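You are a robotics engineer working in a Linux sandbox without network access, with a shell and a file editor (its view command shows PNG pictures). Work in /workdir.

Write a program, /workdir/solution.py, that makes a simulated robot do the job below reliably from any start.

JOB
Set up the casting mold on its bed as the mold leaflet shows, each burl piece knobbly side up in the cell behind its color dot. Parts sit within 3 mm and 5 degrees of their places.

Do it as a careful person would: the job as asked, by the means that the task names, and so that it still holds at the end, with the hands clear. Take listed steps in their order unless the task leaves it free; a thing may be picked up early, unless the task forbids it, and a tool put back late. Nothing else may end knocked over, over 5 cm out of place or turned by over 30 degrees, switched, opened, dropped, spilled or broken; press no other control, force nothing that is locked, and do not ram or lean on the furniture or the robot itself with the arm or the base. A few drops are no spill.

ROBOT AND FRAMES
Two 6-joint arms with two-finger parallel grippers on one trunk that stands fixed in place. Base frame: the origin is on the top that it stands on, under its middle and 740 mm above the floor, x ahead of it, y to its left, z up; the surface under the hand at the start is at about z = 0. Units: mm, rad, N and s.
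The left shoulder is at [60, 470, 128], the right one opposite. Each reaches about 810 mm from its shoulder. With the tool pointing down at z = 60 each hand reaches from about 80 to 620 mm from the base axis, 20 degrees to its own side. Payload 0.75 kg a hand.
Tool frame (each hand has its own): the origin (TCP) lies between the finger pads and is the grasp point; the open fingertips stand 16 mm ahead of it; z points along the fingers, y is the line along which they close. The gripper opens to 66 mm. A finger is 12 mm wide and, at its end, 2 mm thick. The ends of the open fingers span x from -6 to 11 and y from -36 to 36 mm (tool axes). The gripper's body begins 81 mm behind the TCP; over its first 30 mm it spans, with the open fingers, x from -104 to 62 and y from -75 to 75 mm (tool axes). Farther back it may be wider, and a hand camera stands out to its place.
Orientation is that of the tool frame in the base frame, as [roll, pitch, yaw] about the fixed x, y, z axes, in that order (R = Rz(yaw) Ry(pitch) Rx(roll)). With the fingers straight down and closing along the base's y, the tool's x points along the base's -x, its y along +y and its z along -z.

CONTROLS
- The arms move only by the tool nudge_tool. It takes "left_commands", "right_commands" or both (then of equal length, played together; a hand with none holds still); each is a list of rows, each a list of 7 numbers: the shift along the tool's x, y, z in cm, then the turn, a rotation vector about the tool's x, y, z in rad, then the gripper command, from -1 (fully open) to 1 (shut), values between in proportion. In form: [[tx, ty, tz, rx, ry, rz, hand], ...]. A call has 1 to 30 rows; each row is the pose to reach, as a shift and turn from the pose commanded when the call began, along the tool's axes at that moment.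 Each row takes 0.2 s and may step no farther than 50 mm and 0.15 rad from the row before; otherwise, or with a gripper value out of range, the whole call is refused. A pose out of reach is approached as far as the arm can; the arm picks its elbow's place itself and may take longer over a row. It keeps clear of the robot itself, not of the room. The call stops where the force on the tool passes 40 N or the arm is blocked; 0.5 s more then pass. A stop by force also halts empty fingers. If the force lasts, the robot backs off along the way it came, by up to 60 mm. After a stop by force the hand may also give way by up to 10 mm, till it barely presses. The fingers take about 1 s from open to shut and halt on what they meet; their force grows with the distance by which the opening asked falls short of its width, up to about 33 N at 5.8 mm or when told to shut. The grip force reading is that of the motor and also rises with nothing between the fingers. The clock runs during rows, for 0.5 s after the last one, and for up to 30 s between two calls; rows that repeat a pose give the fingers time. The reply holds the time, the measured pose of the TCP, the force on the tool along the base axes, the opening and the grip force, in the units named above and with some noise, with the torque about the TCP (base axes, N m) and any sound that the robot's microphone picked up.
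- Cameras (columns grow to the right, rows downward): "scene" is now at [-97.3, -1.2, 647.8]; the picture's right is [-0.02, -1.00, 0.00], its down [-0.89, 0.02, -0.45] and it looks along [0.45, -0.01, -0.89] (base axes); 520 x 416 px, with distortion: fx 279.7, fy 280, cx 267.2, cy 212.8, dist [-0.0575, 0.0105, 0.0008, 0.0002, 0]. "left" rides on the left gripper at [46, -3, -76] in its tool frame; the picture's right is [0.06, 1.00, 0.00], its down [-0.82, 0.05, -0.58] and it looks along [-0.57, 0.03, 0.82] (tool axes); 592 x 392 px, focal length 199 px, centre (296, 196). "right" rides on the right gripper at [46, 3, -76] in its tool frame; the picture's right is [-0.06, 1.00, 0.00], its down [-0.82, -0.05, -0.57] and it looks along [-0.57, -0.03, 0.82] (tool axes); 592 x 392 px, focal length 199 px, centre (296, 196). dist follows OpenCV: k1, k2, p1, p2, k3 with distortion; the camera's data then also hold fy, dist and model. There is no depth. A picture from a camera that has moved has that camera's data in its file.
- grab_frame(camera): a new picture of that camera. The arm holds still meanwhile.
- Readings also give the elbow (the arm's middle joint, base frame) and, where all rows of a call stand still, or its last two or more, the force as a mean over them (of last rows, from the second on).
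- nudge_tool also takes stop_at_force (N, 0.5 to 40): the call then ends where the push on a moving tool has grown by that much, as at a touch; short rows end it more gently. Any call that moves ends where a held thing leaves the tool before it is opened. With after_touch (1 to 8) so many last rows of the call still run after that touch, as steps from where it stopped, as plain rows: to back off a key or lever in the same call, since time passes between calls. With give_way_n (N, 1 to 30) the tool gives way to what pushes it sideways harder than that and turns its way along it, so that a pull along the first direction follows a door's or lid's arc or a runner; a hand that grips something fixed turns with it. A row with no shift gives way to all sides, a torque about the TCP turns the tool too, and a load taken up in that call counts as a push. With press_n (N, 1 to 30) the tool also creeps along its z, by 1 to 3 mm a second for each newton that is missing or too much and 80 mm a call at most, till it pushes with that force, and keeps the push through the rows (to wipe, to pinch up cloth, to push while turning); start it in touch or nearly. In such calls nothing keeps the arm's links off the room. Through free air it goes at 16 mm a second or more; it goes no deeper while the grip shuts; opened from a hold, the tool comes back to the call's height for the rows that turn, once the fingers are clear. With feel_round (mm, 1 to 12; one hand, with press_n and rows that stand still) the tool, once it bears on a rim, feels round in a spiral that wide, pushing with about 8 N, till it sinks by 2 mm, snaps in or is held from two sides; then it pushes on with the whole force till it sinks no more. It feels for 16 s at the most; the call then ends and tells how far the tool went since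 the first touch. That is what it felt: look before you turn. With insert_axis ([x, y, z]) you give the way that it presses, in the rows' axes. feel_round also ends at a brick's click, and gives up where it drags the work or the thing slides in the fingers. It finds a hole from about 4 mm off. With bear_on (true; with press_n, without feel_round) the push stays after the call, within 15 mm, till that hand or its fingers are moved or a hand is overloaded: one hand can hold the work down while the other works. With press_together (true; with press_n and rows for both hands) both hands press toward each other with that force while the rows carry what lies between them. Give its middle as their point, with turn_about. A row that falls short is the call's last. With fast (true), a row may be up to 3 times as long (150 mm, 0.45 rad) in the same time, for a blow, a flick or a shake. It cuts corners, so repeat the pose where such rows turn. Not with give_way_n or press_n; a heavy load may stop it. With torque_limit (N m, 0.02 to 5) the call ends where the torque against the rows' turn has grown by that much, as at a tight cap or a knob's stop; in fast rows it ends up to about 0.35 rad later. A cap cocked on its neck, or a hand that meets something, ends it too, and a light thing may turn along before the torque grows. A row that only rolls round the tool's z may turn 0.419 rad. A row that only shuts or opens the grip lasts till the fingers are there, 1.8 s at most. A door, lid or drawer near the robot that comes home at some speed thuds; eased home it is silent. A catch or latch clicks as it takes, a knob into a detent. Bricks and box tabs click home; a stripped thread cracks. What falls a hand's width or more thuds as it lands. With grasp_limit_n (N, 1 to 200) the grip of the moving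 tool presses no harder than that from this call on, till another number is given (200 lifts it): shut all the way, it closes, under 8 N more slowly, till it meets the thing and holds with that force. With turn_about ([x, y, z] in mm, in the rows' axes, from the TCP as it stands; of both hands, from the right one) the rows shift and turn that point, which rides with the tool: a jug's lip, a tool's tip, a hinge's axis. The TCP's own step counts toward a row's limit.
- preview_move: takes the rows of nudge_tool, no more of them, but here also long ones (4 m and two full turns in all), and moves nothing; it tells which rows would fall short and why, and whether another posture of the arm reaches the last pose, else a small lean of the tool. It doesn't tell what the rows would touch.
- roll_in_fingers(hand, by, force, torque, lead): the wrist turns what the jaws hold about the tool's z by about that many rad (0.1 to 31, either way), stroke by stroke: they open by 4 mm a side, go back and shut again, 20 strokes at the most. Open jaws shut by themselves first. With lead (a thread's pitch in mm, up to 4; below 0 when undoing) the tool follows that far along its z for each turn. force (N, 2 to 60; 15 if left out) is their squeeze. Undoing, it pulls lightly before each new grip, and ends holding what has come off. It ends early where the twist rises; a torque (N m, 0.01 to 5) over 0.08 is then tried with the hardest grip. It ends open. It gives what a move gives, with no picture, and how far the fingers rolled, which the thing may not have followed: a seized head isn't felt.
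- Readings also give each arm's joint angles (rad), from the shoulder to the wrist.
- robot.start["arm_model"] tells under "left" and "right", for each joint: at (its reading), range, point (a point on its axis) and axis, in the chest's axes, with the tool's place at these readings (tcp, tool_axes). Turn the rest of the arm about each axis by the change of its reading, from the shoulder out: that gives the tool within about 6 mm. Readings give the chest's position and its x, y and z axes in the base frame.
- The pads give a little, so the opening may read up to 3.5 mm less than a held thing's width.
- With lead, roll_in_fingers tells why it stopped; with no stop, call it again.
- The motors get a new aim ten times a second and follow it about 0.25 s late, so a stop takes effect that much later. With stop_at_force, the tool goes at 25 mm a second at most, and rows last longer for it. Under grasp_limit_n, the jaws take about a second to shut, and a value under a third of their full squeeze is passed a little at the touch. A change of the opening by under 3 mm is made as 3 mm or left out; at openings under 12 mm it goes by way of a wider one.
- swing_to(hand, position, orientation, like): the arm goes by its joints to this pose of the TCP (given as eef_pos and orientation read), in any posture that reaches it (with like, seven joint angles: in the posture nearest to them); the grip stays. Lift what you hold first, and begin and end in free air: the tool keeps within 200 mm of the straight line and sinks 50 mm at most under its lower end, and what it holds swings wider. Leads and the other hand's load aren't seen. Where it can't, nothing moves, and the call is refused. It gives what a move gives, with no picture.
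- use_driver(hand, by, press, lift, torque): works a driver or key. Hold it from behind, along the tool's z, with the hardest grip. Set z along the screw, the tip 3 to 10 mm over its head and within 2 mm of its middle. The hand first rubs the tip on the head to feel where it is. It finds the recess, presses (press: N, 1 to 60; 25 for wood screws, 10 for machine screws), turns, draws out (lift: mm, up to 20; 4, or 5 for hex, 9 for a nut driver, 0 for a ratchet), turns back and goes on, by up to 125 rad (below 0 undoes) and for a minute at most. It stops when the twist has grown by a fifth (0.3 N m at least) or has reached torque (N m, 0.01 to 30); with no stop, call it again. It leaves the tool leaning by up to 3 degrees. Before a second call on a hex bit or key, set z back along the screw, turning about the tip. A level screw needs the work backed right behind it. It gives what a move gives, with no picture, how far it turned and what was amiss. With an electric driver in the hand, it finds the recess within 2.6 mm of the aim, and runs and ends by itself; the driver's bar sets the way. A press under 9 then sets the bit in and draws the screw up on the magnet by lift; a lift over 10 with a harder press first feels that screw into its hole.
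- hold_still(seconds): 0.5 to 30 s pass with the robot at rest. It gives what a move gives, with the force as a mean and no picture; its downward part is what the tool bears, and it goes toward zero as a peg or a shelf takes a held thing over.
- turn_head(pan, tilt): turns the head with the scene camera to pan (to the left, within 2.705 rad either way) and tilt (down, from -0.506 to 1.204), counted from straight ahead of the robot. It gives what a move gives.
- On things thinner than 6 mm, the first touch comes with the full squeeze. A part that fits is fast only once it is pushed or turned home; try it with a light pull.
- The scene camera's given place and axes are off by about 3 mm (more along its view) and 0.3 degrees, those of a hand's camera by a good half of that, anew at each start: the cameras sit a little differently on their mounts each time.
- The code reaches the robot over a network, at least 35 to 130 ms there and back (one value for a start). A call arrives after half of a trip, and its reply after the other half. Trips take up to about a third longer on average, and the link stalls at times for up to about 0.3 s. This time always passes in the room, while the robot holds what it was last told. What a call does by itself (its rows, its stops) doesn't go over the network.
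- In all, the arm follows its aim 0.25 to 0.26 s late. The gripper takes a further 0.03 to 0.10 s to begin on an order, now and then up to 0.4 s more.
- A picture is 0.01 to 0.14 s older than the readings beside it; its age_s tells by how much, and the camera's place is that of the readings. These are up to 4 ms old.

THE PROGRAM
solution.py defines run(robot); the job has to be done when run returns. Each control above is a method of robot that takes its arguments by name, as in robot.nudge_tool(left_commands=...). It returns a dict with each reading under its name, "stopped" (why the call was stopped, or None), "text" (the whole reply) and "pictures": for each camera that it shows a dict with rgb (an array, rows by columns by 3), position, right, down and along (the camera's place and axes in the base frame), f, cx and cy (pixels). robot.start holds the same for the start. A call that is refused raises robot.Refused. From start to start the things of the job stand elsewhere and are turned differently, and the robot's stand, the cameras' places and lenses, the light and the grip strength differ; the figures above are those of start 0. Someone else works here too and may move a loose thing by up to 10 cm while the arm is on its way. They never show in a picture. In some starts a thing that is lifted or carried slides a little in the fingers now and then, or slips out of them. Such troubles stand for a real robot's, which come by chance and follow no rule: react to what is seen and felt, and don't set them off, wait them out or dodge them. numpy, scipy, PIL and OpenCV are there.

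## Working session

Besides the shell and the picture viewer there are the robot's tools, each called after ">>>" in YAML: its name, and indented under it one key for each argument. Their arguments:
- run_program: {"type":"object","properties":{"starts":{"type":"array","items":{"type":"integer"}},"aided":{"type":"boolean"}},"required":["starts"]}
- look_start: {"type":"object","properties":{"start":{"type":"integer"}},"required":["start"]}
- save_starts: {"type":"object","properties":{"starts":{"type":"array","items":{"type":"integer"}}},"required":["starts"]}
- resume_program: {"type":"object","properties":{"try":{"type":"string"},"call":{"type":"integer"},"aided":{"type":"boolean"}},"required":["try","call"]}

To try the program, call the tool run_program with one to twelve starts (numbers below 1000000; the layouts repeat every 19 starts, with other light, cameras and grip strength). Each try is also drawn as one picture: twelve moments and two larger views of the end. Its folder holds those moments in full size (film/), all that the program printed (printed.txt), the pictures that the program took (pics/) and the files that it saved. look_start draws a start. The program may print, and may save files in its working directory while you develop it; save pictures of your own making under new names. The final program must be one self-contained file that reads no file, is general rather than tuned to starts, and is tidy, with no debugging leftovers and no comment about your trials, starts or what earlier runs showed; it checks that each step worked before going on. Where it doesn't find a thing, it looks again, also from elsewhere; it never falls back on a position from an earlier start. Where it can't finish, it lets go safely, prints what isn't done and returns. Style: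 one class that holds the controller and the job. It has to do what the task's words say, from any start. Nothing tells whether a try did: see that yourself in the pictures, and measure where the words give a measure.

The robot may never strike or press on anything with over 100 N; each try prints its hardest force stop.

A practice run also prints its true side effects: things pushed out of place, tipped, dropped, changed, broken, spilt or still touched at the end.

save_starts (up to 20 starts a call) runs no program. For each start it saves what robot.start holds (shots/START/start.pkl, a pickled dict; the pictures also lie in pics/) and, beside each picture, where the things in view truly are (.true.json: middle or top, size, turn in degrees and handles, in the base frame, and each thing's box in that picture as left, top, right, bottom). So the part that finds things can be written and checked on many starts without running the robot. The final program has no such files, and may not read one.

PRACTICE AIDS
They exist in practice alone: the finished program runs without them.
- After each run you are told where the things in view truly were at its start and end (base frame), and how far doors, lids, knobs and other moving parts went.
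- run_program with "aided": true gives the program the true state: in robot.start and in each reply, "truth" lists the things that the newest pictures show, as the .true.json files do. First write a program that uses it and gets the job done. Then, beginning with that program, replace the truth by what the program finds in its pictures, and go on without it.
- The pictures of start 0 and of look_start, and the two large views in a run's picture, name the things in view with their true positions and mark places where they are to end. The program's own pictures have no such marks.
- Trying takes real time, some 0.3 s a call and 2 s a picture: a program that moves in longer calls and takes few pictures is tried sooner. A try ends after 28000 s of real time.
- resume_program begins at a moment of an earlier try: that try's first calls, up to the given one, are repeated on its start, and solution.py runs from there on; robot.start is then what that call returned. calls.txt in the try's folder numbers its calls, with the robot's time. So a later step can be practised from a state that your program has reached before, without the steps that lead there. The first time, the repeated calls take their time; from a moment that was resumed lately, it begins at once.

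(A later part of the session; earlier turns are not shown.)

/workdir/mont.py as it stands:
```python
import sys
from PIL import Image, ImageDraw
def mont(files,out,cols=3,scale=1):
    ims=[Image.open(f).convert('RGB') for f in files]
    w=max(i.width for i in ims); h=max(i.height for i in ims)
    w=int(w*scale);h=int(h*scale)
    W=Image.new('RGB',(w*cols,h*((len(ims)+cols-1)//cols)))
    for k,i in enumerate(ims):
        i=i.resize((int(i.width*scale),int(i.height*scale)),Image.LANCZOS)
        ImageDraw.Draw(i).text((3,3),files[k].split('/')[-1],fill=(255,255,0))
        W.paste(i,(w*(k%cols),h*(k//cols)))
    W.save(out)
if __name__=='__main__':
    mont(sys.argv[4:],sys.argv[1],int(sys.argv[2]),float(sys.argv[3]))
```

```bash
cd /workdir && sed -n '/^\[300/,/^\[343/p' runs/013_start4/dbg.txt | cut -c1-130 | grep -v "creep \[0\.  *0\.  *[0-9]"; sed -n '/^\[240/,/^\[263/p' runs/013_start4/dbg.txt | cut -c1-130 | grep -v "creep \[0\.  *0\.  *[0-9]"; python mont.py tmp/m.jpg 2 0.8 runs/013_start4/dbg/0300_left.jpg runs/013_start4/dbg/0263_left.jpg
```

```text
[300 454s]   cal left True 92/127 [-0.27 -0.35 -0.38 -0.03  0.03 -0.02]
[300 454s]   held ['75/80', '75/80'] change [ 0.03 -0.01 -0.04 -0.    0.01  0.01]
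[300 454s]    descend (2.5,) {'stride': 1.5}
[301 456s]     creep [-0.   0.  -1.5 -0.3  0.   0.2] -> [ 1.2   1.26 13.8   9.43 -0.95 -0.05] push 0.6/0.6
[302 458s]     creep [-0.5  0.6 -1.5 -0.   0.   0. ] -> [ 2.82  2.25  9.78  9.66 -1.17  0.07] push 0.9/0.6
[303 460s]     creep [ 0.  -0.6 -1.5 -0.4  0.  -0. ] -> [ 2.67  2.02  9.39  9.54 -1.06 -0.02] push 0.7/0.7
[304 461s]     creep [ 0.  -0.5 -1.2 -0.   0.   0. ] -> [ 2.66  2.1   8.3   9.54 -1.06  0.1 ] push 0.2/0.7
[305 463s]     creep [ 0.  0. -1.  0.  0.  0.] -> [ 2.66  2.1   8.2   9.54 -1.06  0.1 ] push 0.0/0.5
[306 464s]     creep [ 0.  0. -1.  0.  0.  0.] -> [ 2.66  2.1   8.1   9.54 -1.06  0.1 ] push 0.7/0.5
[307 466s]     creep [ 0.  0. -1.  0.  0.  0.] -> [ 1.93  1.73  6.44  9.43 -0.83  0.12] push 1.9/0.5
[308 467s]     creep [ 0.  0. -1.  0.  0.  0.] -> [ 1.83  1.73  6.44  9.43 -0.83  0.12] push 2.5/0.5
[309 469s]     creep [ 0.  0. -1.  0.  0.  0.] -> [ 1.73  1.6   5.15  9.43 -0.65  0.23] push 4.5/0.5
[311 472s]     creep [ 1.3 -1.3 -0.   0.   0.   0. ] -> [ 2.19  1.38  6.33  9.54 -0.77  0.1 ] push -2.0/0.5
[312 474s]     creep [ 0.  0. -1.  0.  0.  0.] -> [ 2.09  1.28  6.33  9.54 -0.77  0.1 ] push -0.7/0.5
[313 475s]     creep [ 0.  0. -1.  0.  0.  0.] -> [ 1.49  1.07  5.43  9.54 -0.77  0.1 ] push -1.2/0.5
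[314 477s]     creep [ 0.  0. -1.  0.  0.  0.] -> [ 1.4   1.    5.33  9.53 -0.78 -0.02] push 0.8/0.5
[315 478s]     creep [ 0.  0. -1.  0.  0.  0.] -> [ 1.3   1.    5.23  9.53 -0.78 -0.02] push 2.8/0.5
[316 480s]     creep [ 0.  0. -1.  0.  0.  0.] -> [ 0.93  0.99  4.96  9.53 -0.66 -0.02] push 3.9/0.5
[318 483s]     creep [ 1.3 -1.3 -0.   0.   0.   0. ] -> [-0.29  1.35  4.04  9.54 -0.78 -0.08] push -1.3/0.5
[319 485s]     creep [ 0.  0. -1.  0.  0.  0.] -> [-0.52  1.17  3.6   9.53 -0.73 -0.2 ] push 0.6/0.5
[320 486s]     creep [ 0.  0. -1.  0.  0.  0.] -> [-0.52  1.15  3.12  9.64 -0.74 -0.33] push 2.9/0.5
[321 488s]     creep [ 0.  0. -1.  0.  0.  0.] -> [-0.42  1.22  2.92  9.64 -0.73 -0.21] push 5.5/0.5
[323 491s]     creep [ 1.3 -1.3 -0.   0.   0.   0. ] -> [-0.49  1.16  3.27  9.7  -0.96 -0.22] push -0.5/0.5
[324 493s]     creep [ 0.  0. -1.  0.  0.  0.] -> [-0.49  1.16  3.37  9.7  -0.96 -0.22] push 0.4/0.5
[325 494s]     creep [ 0.  0. -1.  0.  0.  0.] -> [-0.49  1.16  3.37  9.7  -0.96 -0.22] push 4.0/0.5
[327 497s]     creep [ 1.3 -1.3 -0.   0.   0.   0. ] -> [-0.38  1.07  3.85  9.93 -1.36 -0.26] push 2.2/0.5
[328 499s]     creep [ 0.  0. -1.  0.  0.  0.] -> [-0.38  1.12  3.87 10.04 -1.36 -0.28] push 4.2/0.5
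[330 502s]     creep [ 1.3 -1.3 -0.   0.   0.   0. ] -> [-0.35  1.05  4.22 10.1  -1.59 -0.28] push 1.5/0.5
[331 504s]     creep [ 0.  0. -1.  0.  0.  0.] -> [-0.46  0.95  4.42 10.1  -1.59 -0.29] push 2.2/0.5
[332 505s]     creep [ 0.  0. -1.  0.  0.  0.] -> [-0.43  0.87  4.46 10.16 -1.65 -0.29] push 5.5/0.5
[334 508s]     creep [ 1.3 -1.3 -0.   0.   0.   0. ] -> [-0.37  0.85  4.87 10.33 -1.94 -0.32] push 5.0/0.5
[336 511s]     creep [ 1.3 -1.3 -0.   0.   0.   0. ] -> [-0.45  0.76  5.35 10.56 -2.17 -0.36] push 0.9/0.5
[337 513s]     creep [ 0.  0. -1.  0.  0.  0.] -> [-0.36  0.86  5.55 10.56 -2.34 -0.35] push 3.9/0.5
[339 516s]     creep [ 1.3 -1.3 -0.   0.   0.   0. ] -> [-0.45  0.79  6.25 10.84 -2.75 -0.4 ] push 3.2/0.5
[340 518s]     creep [ 0.  0. -1.  0.  0.  0.] -> [-0.45  0.69  6.25 10.84 -2.75 -0.4 ] push 7.3/0.5
[342 521s]     creep [ 1.3 -1.3 -0.   0.   0.   0. ] -> [-0.31  0.46  6.81 10.95 -2.98 -0.53] push 3.2/0.5
[342 521s] FEEL far wall 2 False
[345 524s]   cal left True 118/165 [ 0.27  0.07 -0.17  0.   -0.   -0.03]
[345 524s]   held ['82/91', '82/91'] change [ 0.2   0.01 -0.28  0.    0.67 -0.09]
[346 525s]    descend (11,) {}
[347 527s]     creep [-0.  -0.  -2.   0.   0.   0.1] -> [ 2.51  1.74 25.85  9.8  -0.62 -0.08] push -0.6/0.5
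[348 528s]     creep [-0.2 -0.4 -2.   0.  -0.   0. ] -> [ 1.32  0.78 25.4   9.58 -0.28 -0.11] push 1.6/0.5
[349 530s]     creep [-0.9  0.5 -2.   0.3  0.   0. ] -> [ 2.75  0.8  23.33  9.57 -0.68 -0.08] push -1.2/0.5
[350 532s]     creep [-0.8 -0.5 -2.  -0.   0.   0. ] -> [ 2.64  1.07 22.64  9.58 -0.68  0.04] push 1.0/0.0
[351 533s]     creep [-0.7 -0.4 -2.  -0.   0.  -0. ] -> [ 0.68  0.58 21.54  9.41 -0.39  0.06] push 1.8/0.0
[352 535s]     creep [-1.   0.9 -2.   0.   0.  -0. ] -> [ 3.37  2.31 15.3   9.69 -0.91  0.19] push 1.3/0.0
[353 535s]   cal left True 96/127 [-0.02  0.05 -0.14  0.01  0.03  0.  ]
[353 535s]   held ['75/81', '75/81'] change [ 0.09  0.   -0.22 -0.    0.13 -0.04]
[353 535s]    descend (2.5,) {'stride': 1.5}
[354 537s]     creep [ 0.  -1.  -1.5 -0.   0.  -0.1] -> [ 2.8   3.5  15.37  9.67 -1.03  0.09] push 0.6/0.4
[355 538s]     creep [ 1.  -0.6 -1.5 -0.   0.  -0. ] -> [ 2.1   3.   13.97  9.67 -1.03  0.09] push -1.1/0.4
[356 540s]     creep [ 0.7 -0.  -1.5 -0.   0.  -0. ] -> [ 1.33  2.44 13.28  9.55 -0.91  0.11] push 0.7/-0.0
[357 541s]     creep [ 0.3  0.5 -1.5 -0.   0.  -0. ] -> [ 0.71  2.07 12.93  9.44 -0.68  0.12] push 0.9/-0.0
[358 543s]     creep [ 0.   0.9 -1.5 -0.   0.  -0. ] -> [ 1.38  2.2   9.89  9.43 -0.8   0.03] push 1.3/-0.0
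[359 544s]     creep [ 0.   0.4 -1.5 -0.   0.  -0. ] -> [ 1.15  2.12  9.47  9.49 -0.75  0.02] push 1.3/0.4
[360 546s]     creep [ 0.   0.6 -1.3 -0.   0.  -0. ] -> [ 0.95  1.97  9.15  9.38 -0.75  0.04] push 1.4/0.4
[361 548s]     creep [-0.   0.7 -1.  -0.   0.  -0. ] -> [ 1.75  2.08  6.57  9.48 -0.75 -0.01] push 7.1/0.4
[363 551s]     creep [ 1.3 -1.3 -0.   0.   0.   0. ] -> [ 2.59  2.18  6.72  9.54 -0.81 -0.08] push -1.4/2.4
[364 552s]     creep [ 0.  0. -1.  0.  0.  0.] -> [ 2.59  2.07  6.71  9.54 -0.81 -0.08] push -0.9/2.4
[365 554s]     creep [ 0.  0. -1.  0.  0.  0.] -> [ 2.48  1.97  6.71  9.54 -0.81 -0.08] push 0.6/2.4
[366 556s]     creep [ 0.  0. -1.  0.  0.  0.] -> [ 2.38  1.87  6.62  9.54 -0.81 -0.08] push 2.1/2.4
[367 557s]     creep [ 0.  0. -1.  0.  0.  0.] -> [ 2.    1.78  6.45  9.54 -0.68  0.09] push 3.3/2.4
[368 559s]     creep [ 0.  0. -1.  0.  0.  0.] -> [ 2.    1.78  6.35  9.54 -0.68  0.09] push 3.5/2.4
[369 560s]     creep [ 0.  0. -1.  0.  0.  0.] -> [ 1.67  1.48  5.81  9.49 -0.62  0.16] push 3.9/2.4
[370 562s]     creep [ 0.  0. -1.  0.  0.  0.] -> [ 1.37  1.28  5.31  9.49 -0.62  0.16] push 6.3/2.4
[372 565s]     creep [ 1.3 -1.3 -0.   0.   0.   0. ] -> [ 1.3   1.38  4.94  9.49 -0.68  0.16] push 1.4/2.4
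[373 566s]     creep [ 0.  0. -1.  0.  0.  0.] -> [ 0.87  1.28  4.64  9.65 -0.8   0.01] push 3.0/2.4
[374 568s]     creep [ 0.  0. -1.  0.  0.  0.] -> [ 0.57  1.23  4.52  9.54 -0.8   0.03] push 4.2/2.4
[375 570s]     creep [ 0.  0. -1.  0.  0.  0.] -> [-0.06  1.59  3.23  9.42 -0.7  -0.23] push 4.7/2.4
[376 571s]     creep [ 0.  0. -1.  0.  0.  0.] -> [-0.01  1.71  2.83  9.54 -0.64 -0.13] push 7.6/2.4
[378 574s]     creep [ 1.3 -1.3 -0.   0.   0.   0. ] -> [-0.02  1.67  3.15  9.65 -0.81 -0.16] push 0.2/2.4
[379 576s]     creep [ 0.  0. -1.  0.  0.  0.] -> [-0.12  1.69  3.16  9.71 -0.81 -0.17] push 3.4/2.4
[380 578s]     creep [ 0.  0. -1.  0.  0.  0.] -> [-0.22  1.69  3.16  9.71 -0.81 -0.17] push 4.1/2.4
[381 579s]     creep [ 0.  0. -1.  0.  0.  0.] -> [-0.32  1.79  2.96  9.71 -0.81 -0.17] push 8.0/2.4
[383 582s]     creep [ 1.3 -1.3 -0.   0.   0.   0. ] -> [-0.7   1.35  3.42  9.82 -1.04 -0.19] push 2.1/2.4
[384 584s]     creep [ 0.  0. -1.  0.  0.  0.] -> [-0.7   1.35  3.42  9.82 -1.04 -0.19] push 6.5/2.4
[386 587s]     creep [ 1.3 -1.3 -0.   0.   0.   0. ] -> [-0.77  1.37  3.56  9.88 -1.1  -0.2 ] push 2.6/2.4
[387 588s]     creep [ 0.  0. -1.  0.  0.  0.] -> [-0.7   1.4   3.64  9.94 -1.22 -0.21] push 4.6/2.4
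[388 590s]     creep [ 0.  0. -1.  0.  0.  0.] -> [-0.7   1.4   3.64  9.94 -1.22 -0.21] push 5.5/2.4
[389 592s]     creep [ 0.  0. -1.  0.  0.  0.] -> [-0.71  1.35  3.66 10.05 -1.22 -0.23] push 6.5/2.4
[391 595s]     creep [ 1.3 -1.3 -0.   0.   0.   0. ] -> [-0.68  1.28  4.01 10.11 -1.45 -0.24] push 3.8/2.4
[392 596s]     creep [ 0.  0. -1.  0.  0.  0.] -> [-0.68  1.28  4.01 10.11 -1.45 -0.24] push 7.7/2.4
[394 599s]     creep [ 1.3 -1.3 -0.   0.   0.   0. ] -> [-0.63  1.29  4.42 10.33 -1.74 -0.28] push 3.9/2.4
[395 601s]     creep [ 0.  0. -1.  0.  0.  0.] -> [-0.57  0.89  4.49 10.33 -1.85 -0.28] push 5.3/2.4
[396 602s]     creep [ 0.  0. -1.  0.  0.  0.] -> [-0.54  0.94  4.54 10.45 -1.91 -0.3 ] push 7.3/2.4
[398 606s]     creep [ 1.3 -1.3 -0.   0.   0.   0. ] -> [-0.53  0.77  4.64 10.44 -1.91 -0.41] push 5.4/2.4
[399 607s]     creep [ 0.  0. -1.  0.  0.  0.] -> [-0.47  0.82  4.73 10.55 -2.03 -0.43] push 5.6/2.4
[401 610s]     creep [ 1.3 -1.3 -0.   0.   0.   0. ] -> [-0.56  0.6   5.41 10.73 -2.43 -0.46] push 7.2/2.4
[401 610s] FEEL far wall 2 False
[404 614s]   cal left True 110/168 [ 0.2   0.06 -0.11 -0.01  0.01 -0.02]
[404 614s]   held ['81/90', '81/90'] change [ 0.01 -0.22  0.06 -0.02 -0.01 -0.09]
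[405 615s]    descend (11,) {}
[406 616s]     creep [-0.3  0.  -2.   0.   0.  -0.2] -> [ 2.84  3.32 28.39  9.56 -0.38  0.13] push -0.3/2.4
[407 618s]     creep [ 0.2  0.  -2.   0.   0.  -0. ] -> [ 1.95  3.09 26.46  9.44 -0.39  0.04] push 1.0/2.4
[408 620s]     creep [ 0.   0.7 -2.   0.   0.  -0. ] -> [ 2.55  3.09 23.97  9.44 -0.39  0.06] push 1.0/2.0
[409 621s]     creep [ 0.   0.3 -2.   0.   0.  -0. ] -> [ 2.13  2.8  23.51  9.33 -0.33  0.02] push 1.1/1.7
[410 623s]     creep [-0.   0.6 -2.   0.   0.3 -0. ] -> [ 2.4   4.12 20.81  9.65 -0.25 -0.54] push 1.9/1.7
[411 624s]     creep [ 0.8  0.4 -2.   0.3  0.   0.3] -> [ 4.06  4.9  16.8  10.04 -0.93 -0.27] push -0.2/1.7
[412 624s]   cal left True 97/129 [-0.17 -0.12  0.07 -0.01  0.01  0.01]
[412 624s]   held ['80/86', '80/86'] change [ 0.07  0.08 -0.15 -0.01  0.06  0.02]
[412 624s]    descend (2.5,) {'stride': 1.5}
[413 626s]     creep [ 1.1 -0.9 -1.5 -0.  -0.   0.2] -> [ 3.82  4.34 15.25 10.14 -1.1  -0.33] push -1.3/1.2
[414 628s]     creep [ 0.9 -0.6 -1.5 -0.3 -0.   0.3] -> [ 2.65  1.49 14.27  9.92 -0.68 -0.03] push 1.3/0.4
[415 630s]     creep [-1.1  0.2 -1.5 -0.  -0.   0. ] -> [ 2.08  1.26 13.91  9.92 -0.56  0.08] push 1.0/0.4
[416 631s]     creep [-1.2  0.7 -1.5  0.  -0.  -0. ] -> [ 3.14  2.04  9.48  9.92 -0.67  0.24] push 1.6/0.4
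[417 633s]     creep [-0.7 -0.  -1.3 -0.  -0.  -0.2] -> [ 3.53  2.31  8.38  9.92 -0.66  0.36] push 0.1/0.8
[418 634s]     creep [ 0.  0. -1.  0.  0.  0.] -> [ 4.16  2.76  6.44 10.03 -0.72  0.36] push 3.1/0.6
[419 636s]     creep [ 0.  0. -1.  0.  0.  0.] -> [ 4.16  2.8   6.44 10.03 -0.72  0.42] push 5.3/0.6
[421 639s]     creep [ 1.3 -1.3 -0.   0.   0.   0. ] -> [ 3.76  2.67  8.14 10.03 -0.72  0.35] push -1.9/0.6
[422 640s]     creep [ 0.  0. -1.  0.  0.  0.] -> [ 3.53  2.66  8.11 10.03 -0.66  0.34] push -0.8/0.6
[423 642s]     creep [ 0.  0. -1.  0.  0.  0.] -> [ 2.93  2.36  7.51 10.03 -0.66  0.34] push -1.6/0.6
[424 644s]     creep [ 0.  0. -1.  0.  0.  0.] -> [ 2.93  2.36  7.41 10.03 -0.66  0.34] push 0.8/0.6
[425 645s]     creep [ 0.  0. -1.  0.  0.  0.] -> [ 2.46  2.18  7.14 10.03 -0.54  0.4 ] push 1.5/0.6
[426 647s]     creep [ 0.  0. -1.  0.  0.  0.] -> [ 2.46  1.73  6.52  9.92 -0.54  0.42] push 3.2/0.6
[427 648s]     creep [ 0.  0. -1.  0.  0.  0.] -> [ 1.99  1.72  5.56  9.92 -0.43  0.42] push 3.3/0.6
[428 650s]     creep [ 0.  0. -1.  0.  0.  0.] -> [ 1.82  1.86  5.12 10.03 -0.31  0.4 ] push 7.5/0.6
[430 653s]     creep [ 1.3 -1.3 -0.   0.   0.   0. ] -> [ 2.29  1.87  5.18 10.03 -0.43  0.4 ] push -1.4/0.6
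[431 654s]     creep [ 0.  0. -1.  0.  0.  0.] -> [ 2.25  1.83  4.97 10.14 -0.54  0.38] push -1.3/0.6
[432 656s]     creep [ 0.  0. -1.  0.  0.  0.] -> [ 2.16  1.75  4.87 10.14 -0.55  0.27] push 0.2/0.6
[433 658s]     creep [ 0.  0. -1.  0.  0.  0.] -> [ 2.06  1.75  4.77 10.14 -0.55  0.27] push 1.8/0.6
[434 659s]     creep [ 0.  0. -1.  0.  0.  0.] -> [ 1.96  1.4   4.45 10.03 -0.55  0.29] push 4.4/0.6
[436 662s]     creep [ 1.3 -1.3 -0.   0.   0.   0. ] -> [ 0.88  1.51  3.76 10.08 -0.56  0.1 ] push 1.8/0.6
[437 664s]     creep [ 0.  0. -1.  0.  0.  0.] -> [ 0.78  1.51  3.76 10.08 -0.56  0.1 ] push 4.0/0.6
[439 667s]     creep [ 1.3 -1.3 -0.   0.   0.   0. ] -> [ 0.78  1.41  3.76 10.08 -0.56  0.1 ] push -0.1/0.6
[440 669s]     creep [ 0.  0. -1.  0.  0.  0.] -> [ 0.68  1.19  3.98 10.19 -0.74 -0.04] push 3.3/0.6
[441 670s]     creep [ 0.  0. -1.  0.  0.  0.] -> [ 0.58  1.29  3.98 10.19 -0.74 -0.04] push 3.4/0.6
[442 672s]     creep [ 0.  0. -1.  0.  0.  0.] -> [ 0.51  1.28  3.81 10.19 -0.63 -0.04] push 5.3/0.6
[444 675s]     creep [ 1.3 -1.3 -0.   0.   0.   0. ] -> [ 0.3   1.15  4.34 10.31 -0.97 -0.06] push 0.8/0.6
[445 676s]     creep [ 0.  0. -1.  0.  0.  0.] -> [ 0.2   1.15  4.34 10.31 -0.97 -0.06] push 3.3/0.6
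[446 678s]     creep [ 0.  0. -1.  0.  0.  0.] -> [ 0.1   1.14  4.34 10.31 -0.97 -0.06] push 5.7/0.6
[448 681s]     creep [ 1.3 -1.3 -0.   0.   0.   0. ] -> [-0.31  1.12  4.47 10.48 -1.14 -0.09] push 2.5/0.6
[449 683s]     creep [ 0.  0. -1.  0.  0.  0.] -> [-0.51  1.12  4.47 10.48 -1.14 -0.09] push 2.9/0.6
[450 684s]     creep [ 0.  0. -1.  0.  0.  0.] -> [-0.71  1.12  4.48 10.48 -1.14 -0.09] push 7.4/0.6
[452 687s]     creep [ 1.3 -1.3 -0.   0.   0.   0. ] -> [-0.88  1.12  4.83 10.6  -1.37 -0.06] push 1.1/0.6
[453 689s]     creep [ 0.  0. -1.  0.  0.  0.] -> [-0.89  1.01  4.83 10.6  -1.37 -0.06] push 2.5/0.6
[454 691s]     creep [ 0.  0. -1.  0.  0.  0.] -> [-0.89  1.06  4.86 10.71 -1.37 -0.08] push 5.7/0.6
[456 694s]     creep [ 1.3 -1.3 -0.   0.   0.   0. ] -> [-1.    0.95  5.5  10.88 -1.72 -0.11] push 5.1/0.6
[458 697s]     creep [ 1.3 -1.3 -0.   0.   0.   0. ] -> [-1.04  0.89  6.   11.05 -2.01 -0.19] push 2.3/0.6
[458 697s] FEEL far wall 3 False
[461 700s]   cal left True 109/164 [ 0.17  0.01  0.05 -0.   -0.   -0.01]
[461 700s]   held ['89/98', '89/98'] change [ 0.31  0.11 -0.66  0.01  1.17  0.08]
[462 701s]    descend (11,) {}
[463 702s]     creep [ 0.6  0.4 -2.  -0.  -0.   0.3] -> [-0.15  1.77 26.4   9.65 -0.63 -0.43] push -0.8/0.6
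[464 704s]     creep [ 0.2  1.2 -2.   0.   0.   0.3] -> [ 0.92  1.52 22.6   9.65 -0.61 -0.  ] push -1.0/0.6
[465 706s]     creep [ 0.   0.4 -2.   0.   0.  -0. ] -> [ 1.05  1.39 20.94  9.65 -0.48  0.12] push -1.7/0.1
[466 707s]     creep [-0.   0.3 -2.   0.   0.  -0. ] -> [ 2.55  1.99 19.33  9.64 -0.48  0.15] push -1.5/-0.4
[467 709s]     creep [ 0.3 -0.7 -2.   0.   0.  -0. ] -> [ 2.02  1.53 19.48  9.53 -0.25  0.16] push -1.8/-0.8
[468 710s]     creep [ 0.  -0.4 -2.   0.3  0.  -0.1] -> [ 1.98  1.23 19.65  9.53 -0.2   0.16] push -0.7/-0.8
[469 712s]     creep [-0.2 -0.3 -2.   0.3  0.  -0.1] -> [ 1.13  0.33 22.22  9.25 -0.08  0.07] push -2.0/-0.8
[470 714s]     creep [-0.8  0.3 -2.   0.4  0.3 -0. ] -> [ 0.9   0.31 24.11  9.36 -0.21 -0.08] push 0.4/-0.8
[471 715s]     creep [-0.8  0.4 -2.   0.3  0.   0. ] -> [ 1.76  1.03 22.18  9.42 -0.66  0.05] push -0.9/-0.8
[472 717s]     creep [-0.3 -0.2 -2.   0.   0.  -0. ] -> [ 1.83  1.03 20.25  9.42 -0.78  0.07] push -1.1/-0.8
[473 718s]     creep [-0.3 -0.2 -2.  -0.   0.  -0. ] -> [ 0.67  0.9  18.98  9.37 -0.66  0.08] push 2.1/-0.9
< truncated lines 154-326 >
...1029s]     creep [-0.4 -0.4 -0.6  0.  -0.   0.1] -> [ 1.06  1.74 13.99 10.12 -0.1   0.4 ] push 1.1/1.8
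[675 1029s]   cal right False 27/149 [ 0.12 -0.17 -0.52  0.01 -0.04 -0.01]
[675 1029s]   held ['115/134', '115/134'] change [-0.11 -0.04  0.07  0.01 -0.05 -0.  ]
[675 1029s] FEEL far wall 2 False
[678 1032s]   cal right False 13/172 [ 0.09  0.4   0.12  0.06  0.01 -0.01]
[678 1032s]   held ['127/144', '127/144'] change [ 0.03 -0.04  0.05  0.01 -0.07 -0.01]
[679 1033s]    descend (11,) {}
[680 1035s]     creep [ 0.2  0.7 -2.   0.   0.   0.3] -> [ 1.26  3.02 27.87  9.82 -0.81  0.1 ] push -3.1/1.6
[681 1037s]     creep [ 0.7  0.5 -2.  -0.  -0.  -0. ] -> [ 2.13  2.78 28.76  9.77 -0.93  0.11] push -2.6/1.6
[682 1038s]     creep [ 0.5 -0.  -2.  -0.  -0.  -0. ] -> [ 2.5   2.58 29.06  9.77 -1.04  0.24] push -0.9/1.6
[683 1040s]     creep [ 0.4 -0.3 -2.  -0.  -0.  -0.1] -> [ 4.55  0.55 28.78  9.26 -1.61  0.37] push 0.9/1.6
[684 1041s]     creep [-1.  -1.8 -2.  -0.7  0.3 -0.2] -> [ 3.01  1.73 26.53  9.54 -1.21  0.23] push 0.4/1.6
[685 1043s]     creep [-0.2 -0.7 -2.  -0.4  0.  -0.1] -> [ 2.42  2.03 26.52  9.54 -1.09  0.33] push -0.4/1.2
[686 1044s]     creep [ 0.  -0.3 -2.  -0.3  0.  -0.2] -> [ 1.08  1.91 27.04  9.65 -0.66 -0.2 ] push 0.7/1.2
[687 1046s]     creep [-0.   0.6 -2.   0.   0.   0.1] -> [ 1.7   1.91 25.25  9.65 -0.67 -0.32] push -0.2/1.2
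[688 1048s]     creep [-0.   0.2 -2.   0.   0.   0.2] -> [ 3.26  1.27 23.95  9.14 -0.82 -0.04] push 2.5/0.8
[689 1049s]     creep [-0.5 -0.9 -2.  -0.   0.4  0. ] -> [ 3.63  2.41 22.3   9.37 -0.93 -0.04] push 1.1/0.8
[690 1051s]     creep [ 0.3 -1.1 -2.  -0.   0.   0. ] -> [ 2.15  2.43 18.21  9.42 -0.81  0.05] push 1.7/0.9
[691 1052s]     creep [ 0.3 -0.  -1.5 -0.   0.  -0. ] -> [ 2.15  2.43 17.91  9.42 -0.81  0.05] push 0.5/1.1
[692 1054s]     creep [ 0.3 -0.  -1.2 -0.   0.  -0. ] -> [ 0.81  2.8  15.87  9.7  -0.41  0.03] push -1.4/1.1
[693 1054s]   cal right False 28/155 [-0.   -0.46 -1.13 -0.06 -0.07  0.  ]
[693 1054s]   held ['115/138', '115/138'] change [ 0.12 -0.05 -0.02  0.01 -0.03 -0.03]
[693 1054s] FEEL far wall 2 False
[697 1058s]   cal right False 25/177 [ 0.22  0.05  0.05  0.04 -0.01  0.01]
[697 1058s]   held ['130/149', '130/149'] change [-0.01 -0.03  0.03  0.01 -0.    0.01]
[698 1059s]    descend (11,) {}
[699 1060s]     creep [-0.  -0.2 -2.  -0.   0.   0. ] -> [ 3.25  2.54 22.59  9.78 -0.73 -0.01] push 3.0/0.4
[700 1062s]     creep [-0.3 -0.2 -2.  -0.  -0.   0. ] -> [ 1.42  2.23 19.75  9.6  -0.38  0.07] push 1.5/1.2
[701 1064s]     creep [-0.5  1.1 -2.   0.   0.  -0. ] -> [ 1.64  2.32 16.6   9.77 -0.21 -0.06] push -0.9/1.3
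[702 1064s]   cal right False 27/155 [ 0.14  0.4   0.18  0.08  0.02 -0.02]
[702 1064s]   held ['118/137', '118/137'] change [ 0.03  0.   -0.01  0.01 -0.01 -0.02]
[702 1064s] FEEL far wall 3 False
[705 1067s]   cal right False 16/174 [ 0.22  0.4  -0.05  0.07  0.   -0.01]
[705 1067s]   held ['127/144', '127/144'] change [ 0.   -0.02 -0.01  0.    0.03  0.01]
[707 1068s]    descend (11,) {}
[708 1070s]     creep [-0.7 -0.4 -2.  -0.   0.  -0. ] -> [ 0.55  1.29 22.38  9.67 -0.7  -0.02] push 2.1/0.6
[709 1072s]     creep [-0.   0.7 -2.  -0.   0.   0. ] -> [ 0.55  1.49 20.69  9.67 -0.7  -0.03] push 0.6/1.1
[710 1073s]     creep [-0.   0.7 -2.  -0.   0.   0. ] -> [ 0.47  1.51 17.51  9.73 -0.71 -0.16] push 0.5/0.9
[711 1075s]     creep [ 0.   0.7 -0.8 -0.   0.   0. ] -> [ 0.44  1.77 16.03  9.84 -0.65 -0.16] push 0.0/0.8
[712 1075s]   cal right False 28/156 [ 0.   -0.33 -1.17 -0.05 -0.06  0.01]
[712 1075s]   held ['115/135', '115/135'] change [ 0.03 -0.   -0.02  0.01  0.01 -0.01]
[712 1075s] FEEL far wall 1.5 False
[715 1078s]   cal right False 19/177 [ 0.44  0.01 -0.08  0.05 -0.03 -0.01]
[715 1078s]   held ['127/145', '127/145'] change [-0.03 -0.02  0.07  0.   -0.07  0.01]
[717 1080s]    descend (11,) {}
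[718 1081s]     creep [-1.  -1.  -2.  -0.3  0.  -0.2] -> [ 2.25  3.34 22.11  9.57 -0.57  0.21] push 1.0/0.6
[719 1083s]     creep [ 0.6  0.  -2.   0.   0.  -0.2] -> [ 2.61  2.94 21.12  9.57 -0.63  0.09] push 1.6/0.7
[720 1084s]     creep [ 0.3 -0.  -2.   0.   0.  -0. ] -> [ 2.98  2.57 20.6   9.46 -0.75  0.09] push 2.5/0.7
[721 1086s]     creep [ 0.  -0.3 -2.  -0.   0.  -0. ] -> [ 3.18  2.76 19.5   9.46 -0.75  0.09] push 2.7/0.7
[722 1088s]     creep [ 0.2 -0.5 -2.  -0.   0.  -0. ] -> [ 2.89  2.75 16.91  9.46 -0.75 -0.04] push 2.5/0.7
[723 1088s]   cal right False 29/152 [ 0.1   0.55  0.69  0.14  0.03 -0.01]
[723 1088s]   held ['115/136', '116/137'] change [ 0.05  0.01 -0.07  0.    0.07 -0.01]
[723 1088s] FEEL far wall 2.5 False
[726 1091s]   cal right False 15/180 [ 0.58  0.32 -0.2   0.09 -0.03 -0.02]
[726 1091s]   held ['128/148', '128/148'] change [-0.02 -0.02  0.05 -0.   -0.04  0.01]
[728 1093s]    descend (11,) {}
[729 1094s]     creep [-0.3 -0.  -2.  -0.  -0.  -0. ] -> [ 1.24  2.   22.62  9.97 -0.6   0.11] push 2.0/1.2
[730 1096s]     creep [ 0.   0.5 -2.   0.  -0.  -0. ] -> [ 1.37  1.89 21.02  9.97 -0.48  0.1 ] push 2.3/1.5
[731 1097s]     creep [-0.   0.4 -2.   0.  -0.  -0. ] -> [ 1.92  1.78 17.33  9.97 -0.37 -0.04] push 1.0/1.7
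[732 1099s]     creep [-0.   0.  -0.6  0.  -0.   0. ] -> [ 1.82  1.88 16.93  9.97 -0.37 -0.04] push 2.0/1.5
[733 1099s]   cal right False 27/154 [ 0.13  0.35  0.15  0.06  0.02 -0.02]
[733 1099s]   held ['119/137', '120/138'] change [ 0.04  0.01 -0.06 -0.    0.05 -0.01]
[733 1099s] FEEL far wall 2 False
[734 1101s] RECOVER Trouble('the far wall does not go in')
[739 1110s] survey [253.2   -5.13] [('wall', ([297, -14, 37], 1)), ('divider', ([96, -61, 24], 1)), ('divider', ([98, -104, 24], 1
[739 1110s] plan wall [297. -14.] right far wall cost 9 lean 10 w 12.0 0.1s
[742 1117s]   cal right False 83/211 [-0.29  0.26  0.4   0.01  0.04  0.03]
[742 1117s]   ident wall True ['199/205', '143/203'] [-1.2   0.22  1.19 -0.25  0.61 -0.08] z 15.3 up [ 0.61  0.25 57.3 ]
[742 1117s] plan wall [296. -14.] right far wall cost 9 lean 10 w 12.0 0.1s
[744 1119s]   cal right False 85/206 [0.02 0.54 0.45 0.09 0.02 0.02]
[744 1119s]   ident wall True ['179/185'] [ 0.53  0.23  0.31 -0.01 -0.15 -0.01] z 15.6 up [ 0.45  0.26 57.3 ]
[746 1121s]    descend (0,) {'stride': 4}
[747 1123s]     creep [-0.   0.6 -4.   0.4 -0.  -0. ] -> [ 0.49  0.23 33.86 -0.08 -0.19 -0.05] push 3.2/1.5
[748 1124s]     creep [-0.3 -0.  -4.   0.   0.   0. ] -> [ 0.71 -0.07 30.88 -0.14 -0.19 -0.07] push 2.4/2.0
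[749 1126s]     creep [-0.5  0.  -4.   0.   0.   0. ] -> [ 0.65 -0.28 27.49  0.03 -0.2  -0.09] push 2.8/2.1
[750 1127s]     creep [-0.5  0.2 -4.  -0.   0.   0. ] -> [ 0.68 -0.09 23.01  0.02 -0.21 -0.17] push 3.9/2.3
[751 1129s]     creep [-0.5  0.  -4.  -0.   0.   0. ] -> [ 0.61 -0.5  19.42  0.02 -0.21 -0.18] push 3.3/2.8
[752 1130s]     creep [-0.4  0.3 -4.  -0.   0.   0.1] -> [ 0.54 -0.72 15.53  0.01 -0.33 -0.22] push 4.1/3.0
[753 1132s]     creep [-0.4  0.5 -4.  -0.   0.   0.2] -> [ 0.58 -0.02 11.84  0.01 -0.33 -0.23] push 4.0/3.3
[754 1134s]     creep [-0.4  0.  -4.  -0.   0.   0.2] -> [-0.09 -0.31  7.49 -0.03 -0.11 -0.04] push 3.8/3.5
[755 1135s]     creep [ 0.   0.2 -4.   0.   0.   0. ] -> [ 0.05  0.29  3.61 -0.04 -0.12 -0.05] push 3.1/3.6
[756 1137s]     creep [-0.  -0.2 -3.6  0.   0.   0. ] -> [-0.21  0.28 -0.48 -0.04 -0.12 -0.07] push 3.4/3.4
[762 1143s]   cal right False 27/156 [ 0.04  0.21  0.03  0.02 -0.03 -0.03]
[762 1143s]   held ['128/138', '128/138'] change [-0.37  0.3   0.92  0.   -0.47 -0.1 ]
[763 1144s]    descend (11,) {}
[764 1146s]     creep [-0.3 -0.  -2.  -0.   0.  -0. ] -> [ 1.6   1.69 23.86  9.6  -0.79  0.23] push 1.7/3.4
[765 1148s]     creep [-0.2  0.3 -2.  -0.   0.  -0.2] -> [ 2.    1.97 21.87  9.6  -0.79  0.22] push 1.9/2.9
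[766 1149s]     creep [-0.   0.  -2.  -0.   0.  -0.1] -> [ 1.77  2.36 20.02  9.43 -0.62  0.17] push 2.1/2.6
[767 1151s]     creep [ 0.3  0.  -2.   0.   0.  -0.1] -> [ 1.78  2.51 18.15  9.54 -0.62  0.18] push 1.8/2.5
[768 1152s]     creep [ 0.4  0.  -1.4  0.   0.  -0.1] -> [ 2.34  1.72 14.71  9.32 -0.7  -0.27] push 2.8/2.3
[769 1152s]   cal right False 19/132 [-0.48  0.44  0.41  0.03  0.   -0.05]
[769 1152s]   held ['122/128', '122/128'] change [ 0.02 -0.04 -0.09 -0.    0.06 -0.01]
[769 1152s] FEEL far wall 2 False
[772 1155s]   cal right False 26/158 [-0.26  0.31  0.89  0.02  0.02 -0.01]
[772 1155s]   held ['123/138', '123/138'] change [-0.07 -0.    0.13 -0.   -0.06 -0.  ]
[774 1157s]    descend (11,) {}
[775 1159s]     creep [-0.  0. -2. -0. -0. -0.] -> [ 1.63  1.86 24.38  9.95 -0.53  0.  ] push -0.6/2.4
[776 1160s]     creep [-0.   0.3 -2.   0.  -0.  -0. ] -> [ 2.3   1.28 23.77  9.84 -0.64 -0.01] push 0.8/2.4
[777 1162s]     creep [-0.5 -0.2 -2.   0.  -0.   0. ] -> [ 3.31  0.69 22.96  9.72 -0.81 -0.02] push 2.1/2.4
[778 1164s]     creep [-0.9 -0.9 -2.  -0.   0.   0. ] -> [ 3.18  0.72 20.37  9.66 -0.94 -0.15] push 2.0/2.4
[779 1165s]     creep [-0.9 -0.8 -2.  -0.   0.   0.1] -> [ 1.2   1.84 16.15  9.71 -0.65 -0.18] push 2.3/2.3
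[780 1165s]   cal right False 20/138 [-0.55  0.48  0.56  0.03  0.01 -0.04]
[780 1165s]   held ['120/128', '120/128'] change [ 0.06 -0.05 -0.11 -0.    0.06 -0.01]
[780 1165s] FEEL far wall 2 False
[783 1168s]   cal right False 25/158 [-0.11  0.29  0.76  0.03  0.   -0.02]
[783 1168s]   held ['121/138', '121/138'] change [-0.05  0.02  0.07 -0.   -0.04 -0.  ]
[785 1170s]    descend (11,) {}
[786 1171s]     creep [ 0.2 -0.  -2.  -0.  -0.  -0. ] -> [ 3.04  2.97 22.56 10.06 -0.74  0.04] push 1.2/2.3
[787 1173s]     creep [-0. -0. -2. -0. -0. -0.] -> [ 2.83  1.94 20.38 10.06 -0.85  0.04] push 2.3/2.0
[788 1174s]     creep [-0.7  0.  -2.  -0.  -0.  -0. ] -> [ 1.39  2.76 17.27 10.11 -0.63 -0.1 ] push 2.8/2.1
[789 1174s]   cal right False 22/133 [-0.24  0.42  0.51  0.06  0.01 -0.  ]
[789 1174s]   held ['119/129', '119/129'] change [ 0.03 -0.05 -0.06 -0.    0.03 -0.  ]
[789 1174s] FEEL far wall 3 False
[792 1177s]   cal right False 29/160 [-0.02  0.31  0.62  0.04 -0.01 -0.02]
[792 1177s]   held ['121/137', '121/137'] change [-0.03  0.02  0.07 -0.   -0.02 -0.01]
[794 1179s]    descend (11,) {}
[795 1181s]     creep [-0.5  0.4 -2.   0.  -0.   0.2] -> [ 1.42  1.29 25.16  9.79 -0.52 -0.28] push 0.3/2.3
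[796 1182s]     creep [-0.   0.  -2.   0.  -0.   0.2] -> [ 0.87  1.52 22.26  9.84 -0.28 -0.13] push -1.4/2.3
[797 1184s]     creep [ 0.   0.4 -2.   0.3 -0.   0. ] -> [ 3.7   0.32 21.48  9.55 -1.    0.27] push 1.5/1.2
[798 1186s]     creep [-0.8 -1.5 -2.  -0.   0.  -0.2] -> [ 1.36  1.79 16.68  9.72 -0.61  0.02] push 1.1/1.2
[799 1186s]   cal right False 20/137 [-0.39  0.44  0.6   0.04  0.   -0.04]
[799 1186s]   held ['117/128', '117/128'] change [ 0.06 -0.04 -0.11 -0.    0.05 -0.01]
[799 1186s] FEEL far wall 1.5 False
[803 1189s]   cal right False 29/153 [ 0.15  0.22 -0.13  0.02 -0.03 -0.03]
[803 1189s]   held ['122/135', '122/135'] change [-0.03  0.01  0.05 -0.   -0.03  0.  ]
[805 1191s]    descend (11,) {}
[806 1193s]     creep [ 0.5 -0.4 -2.  -0.  -0.  -0. ] -> [ 3.2   3.04 24.26  9.95 -0.71 -0.06] push 1.4/1.2
[807 1194s]     creep [ 0.4 -0.5 -2.  -0.  -0.   0. ] -> [ 1.75  2.81 20.76  9.95 -0.61 -0.26] push 2.9/1.2
[808 1196s]     creep [ 0.2  0.5 -2.   0.  -0.   0.2] -> [ 1.27  3.2  18.75  9.95 -0.49 -0.28] push 1.8/1.7
[809 1198s]     creep [ 0.5  0.9 -2.   0.  -0.   0.2] -> [ 0.61  2.58 14.48 10.06 -0.23  0.29] push 0.5/1.7
[810 1198s]   cal right False 23/134 [-0.43  0.33  0.82 -0.05  0.03 -0.06]
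[810 1198s]   held ['119/126', '118/126'] change [ 0.04 -0.02 -0.1  -0.    0.06 -0.  ]
[810 1198s] FEEL far wall 2.5 False
[813 1201s]   cal right False 24/158 [-0.01  0.25  0.39  0.03 -0.01 -0.02]
[813 1201s]   held ['121/137', '121/137'] change [-0.07  0.02  0.16 -0.   -0.08 -0.  ]
[815 1203s]    descend (11,) {}
[816 1204s]     creep [ 1.4  0.4 -2.   0.  -0.  -0. ] -> [ 2.6   3.03 25.03 10.07 -0.67  0.08] push -0.9/1.4
[817 1206s]     creep [ 0.7 -0.4 -2.  -0.  -0.  -0. ] -> [ 2.77  2.56 24.92  9.95 -0.78  0.06] push 0.3/1.4
[818 1207s]     creep [ 0.4 -0.5 -2.  -0.  -0.  -0. ] -> [ 3.8   0.7  24.41  9.72 -1.13  0.04] push 2.7/1.4
[819 1209s]     creep [-0.9 -1.3 -2.  -0.3  0.  -0. ] -> [ 2.08  0.65 21.37  9.67 -0.78 -0.  ] push 1.5/1.4
[820 1210s]     creep [-0.9 -0.  -2.  -0.   0.   0. ] -> [ 2.36  0.3  19.88  9.61 -0.9  -0.07] push 2.3/1.4
[821 1212s]     creep [-1.2 -0.2 -2.  -0.   0.   0. ] -> [ 1.12  1.45 16.38  9.72 -0.67 -0.14] push 1.5/1.7
[822 1212s]   cal right False 19/136 [-0.54  0.5   0.48  0.03 -0.01 -0.06]
[822 1212s]   held ['120/126', '120/126'] change [ 0.05 -0.02 -0.13 -0.    0.08 -0.01]
[822 1212s] FEEL far wall 2 False
[823 1214s] RECOVER Trouble('the far wall does not go in')
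[828 1222s] survey [253.2   -5.13] [('wall', ([249, -14, 37], 1)), ('divider', ([96, -61, 24], 1)), ('divider', ([98, -104, 24], 1
[240 363s]     creep [ 0.  0. -1.  0.  0.  0.] -> [-2.59  0.55  8.23  9.74  0.73 -0.16] push 2.4/1.1
[241 364s]     creep [ 0.  0. -1.  0.  0.  0.] -> [-2.95  0.59  7.22  9.63  0.84 -0.17] push 0.9/1.1
[242 366s]     creep [ 0.  0. -1.  0.  0.  0.] -> [-2.95  0.59  7.12  9.63  0.84 -0.17] push 1.1/1.1
[243 368s]     creep [ 0.  0. -1.  0.  0.  0.] -> [-2.49  0.97  6.54  9.74  0.73 -0.15] push 1.1/1.1
[244 369s]     creep [ 0.  0. -1.  0.  0.  0.] -> [-1.7   1.16  6.15  9.85  0.55 -0.12] push 1.4/1.1
[245 371s]     creep [ 0.  0. -1.  0.  0.  0.] -> [-1.59  1.17  5.76  9.85  0.54 -0.23] push 4.1/1.1
[246 372s]     creep [ 0.  0. -1.  0.  0.  0.] -> [-1.49  1.17  5.76  9.85  0.54 -0.23] push 6.0/1.1
[248 376s]     creep [-1.3 -1.3  0.   0.   0.   0. ] -> [-1.49  1.3   5.76  9.91  0.54 -0.23] push 1.4/1.1
[249 377s]     creep [ 0.  0. -1.  0.  0.  0.] -> [-1.39  1.3   5.76  9.91  0.54 -0.23] push 2.3/1.1
[250 379s]     creep [ 0.  0. -1.  0.  0.  0.] -> [-1.19  1.3   5.76  9.91  0.54 -0.23] push 4.3/1.1
[252 382s]     creep [-1.3 -1.3  0.   0.   0.   0. ] -> [-0.93  0.58  3.85  9.86  0.74 -0.02] push -0.8/1.1
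[253 383s]     creep [ 0.  0. -1.  0.  0.  0.] -> [-0.83  0.58  3.75  9.86  0.74 -0.02] push 1.6/1.1
[254 385s]     creep [ 0.  0. -1.  0.  0.  0.] -> [-0.93  0.68  3.35  9.86  0.74 -0.02] push 1.1/1.1
[255 386s]     creep [ 0.  0. -1.  0.  0.  0.] -> [-0.37  0.63  3.06  9.91  0.63  0.  ] push 1.1/1.1
[256 388s]     creep [ 0.  0. -1.  0.  0.  0.] -> [-0.37  0.74  2.66  9.91  0.63  0.  ] push 2.0/1.1
[257 390s]     creep [ 0.  0. -1.  0.  0.  0.] -> [-0.04  0.95  2.07  9.91  0.57  0.01] push 5.1/1.1
[258 391s]     creep [ 3.  -0.1 -0.   0.   0.   0. ] -> [0.26 0.96 1.38 9.91 0.57 0.02] push 5.0/1.1
[259 393s]     creep [-0.7  0.2  0.  -0.   2.8 -0. ] -> [0.01 0.92 0.66 7.24 0.51 0.  ] push 1.0/1.1
[260 395s]     creep [-0.6  0.  -1.5 -0.   3.4 -0. ] -> [ 0.13  0.86  0.17  4.    0.27 -0.22] push 3.0/1.1
[261 397s]     creep [-0.6  0.  -1.5 -0.   2.8  0.2] -> [ 0.23  0.46 -0.28  1.33  0.1  -0.08] push 4.5/1.1
[262 399s]     creep [-0.3  0.   0.  -0.   0.9  0. ] -> [ 0.2   0.34 -0.37  0.31  0.17 -0.11] push 5.0/1.1
[262 399s] FEEL near wall 1.5 True
[262 399s]    descend (2,) {'stride': 3}
[263 399s]   cal left True 133/151 [ 0.13  0.12 -0.05  0.03 -0.02 -0.02]
```

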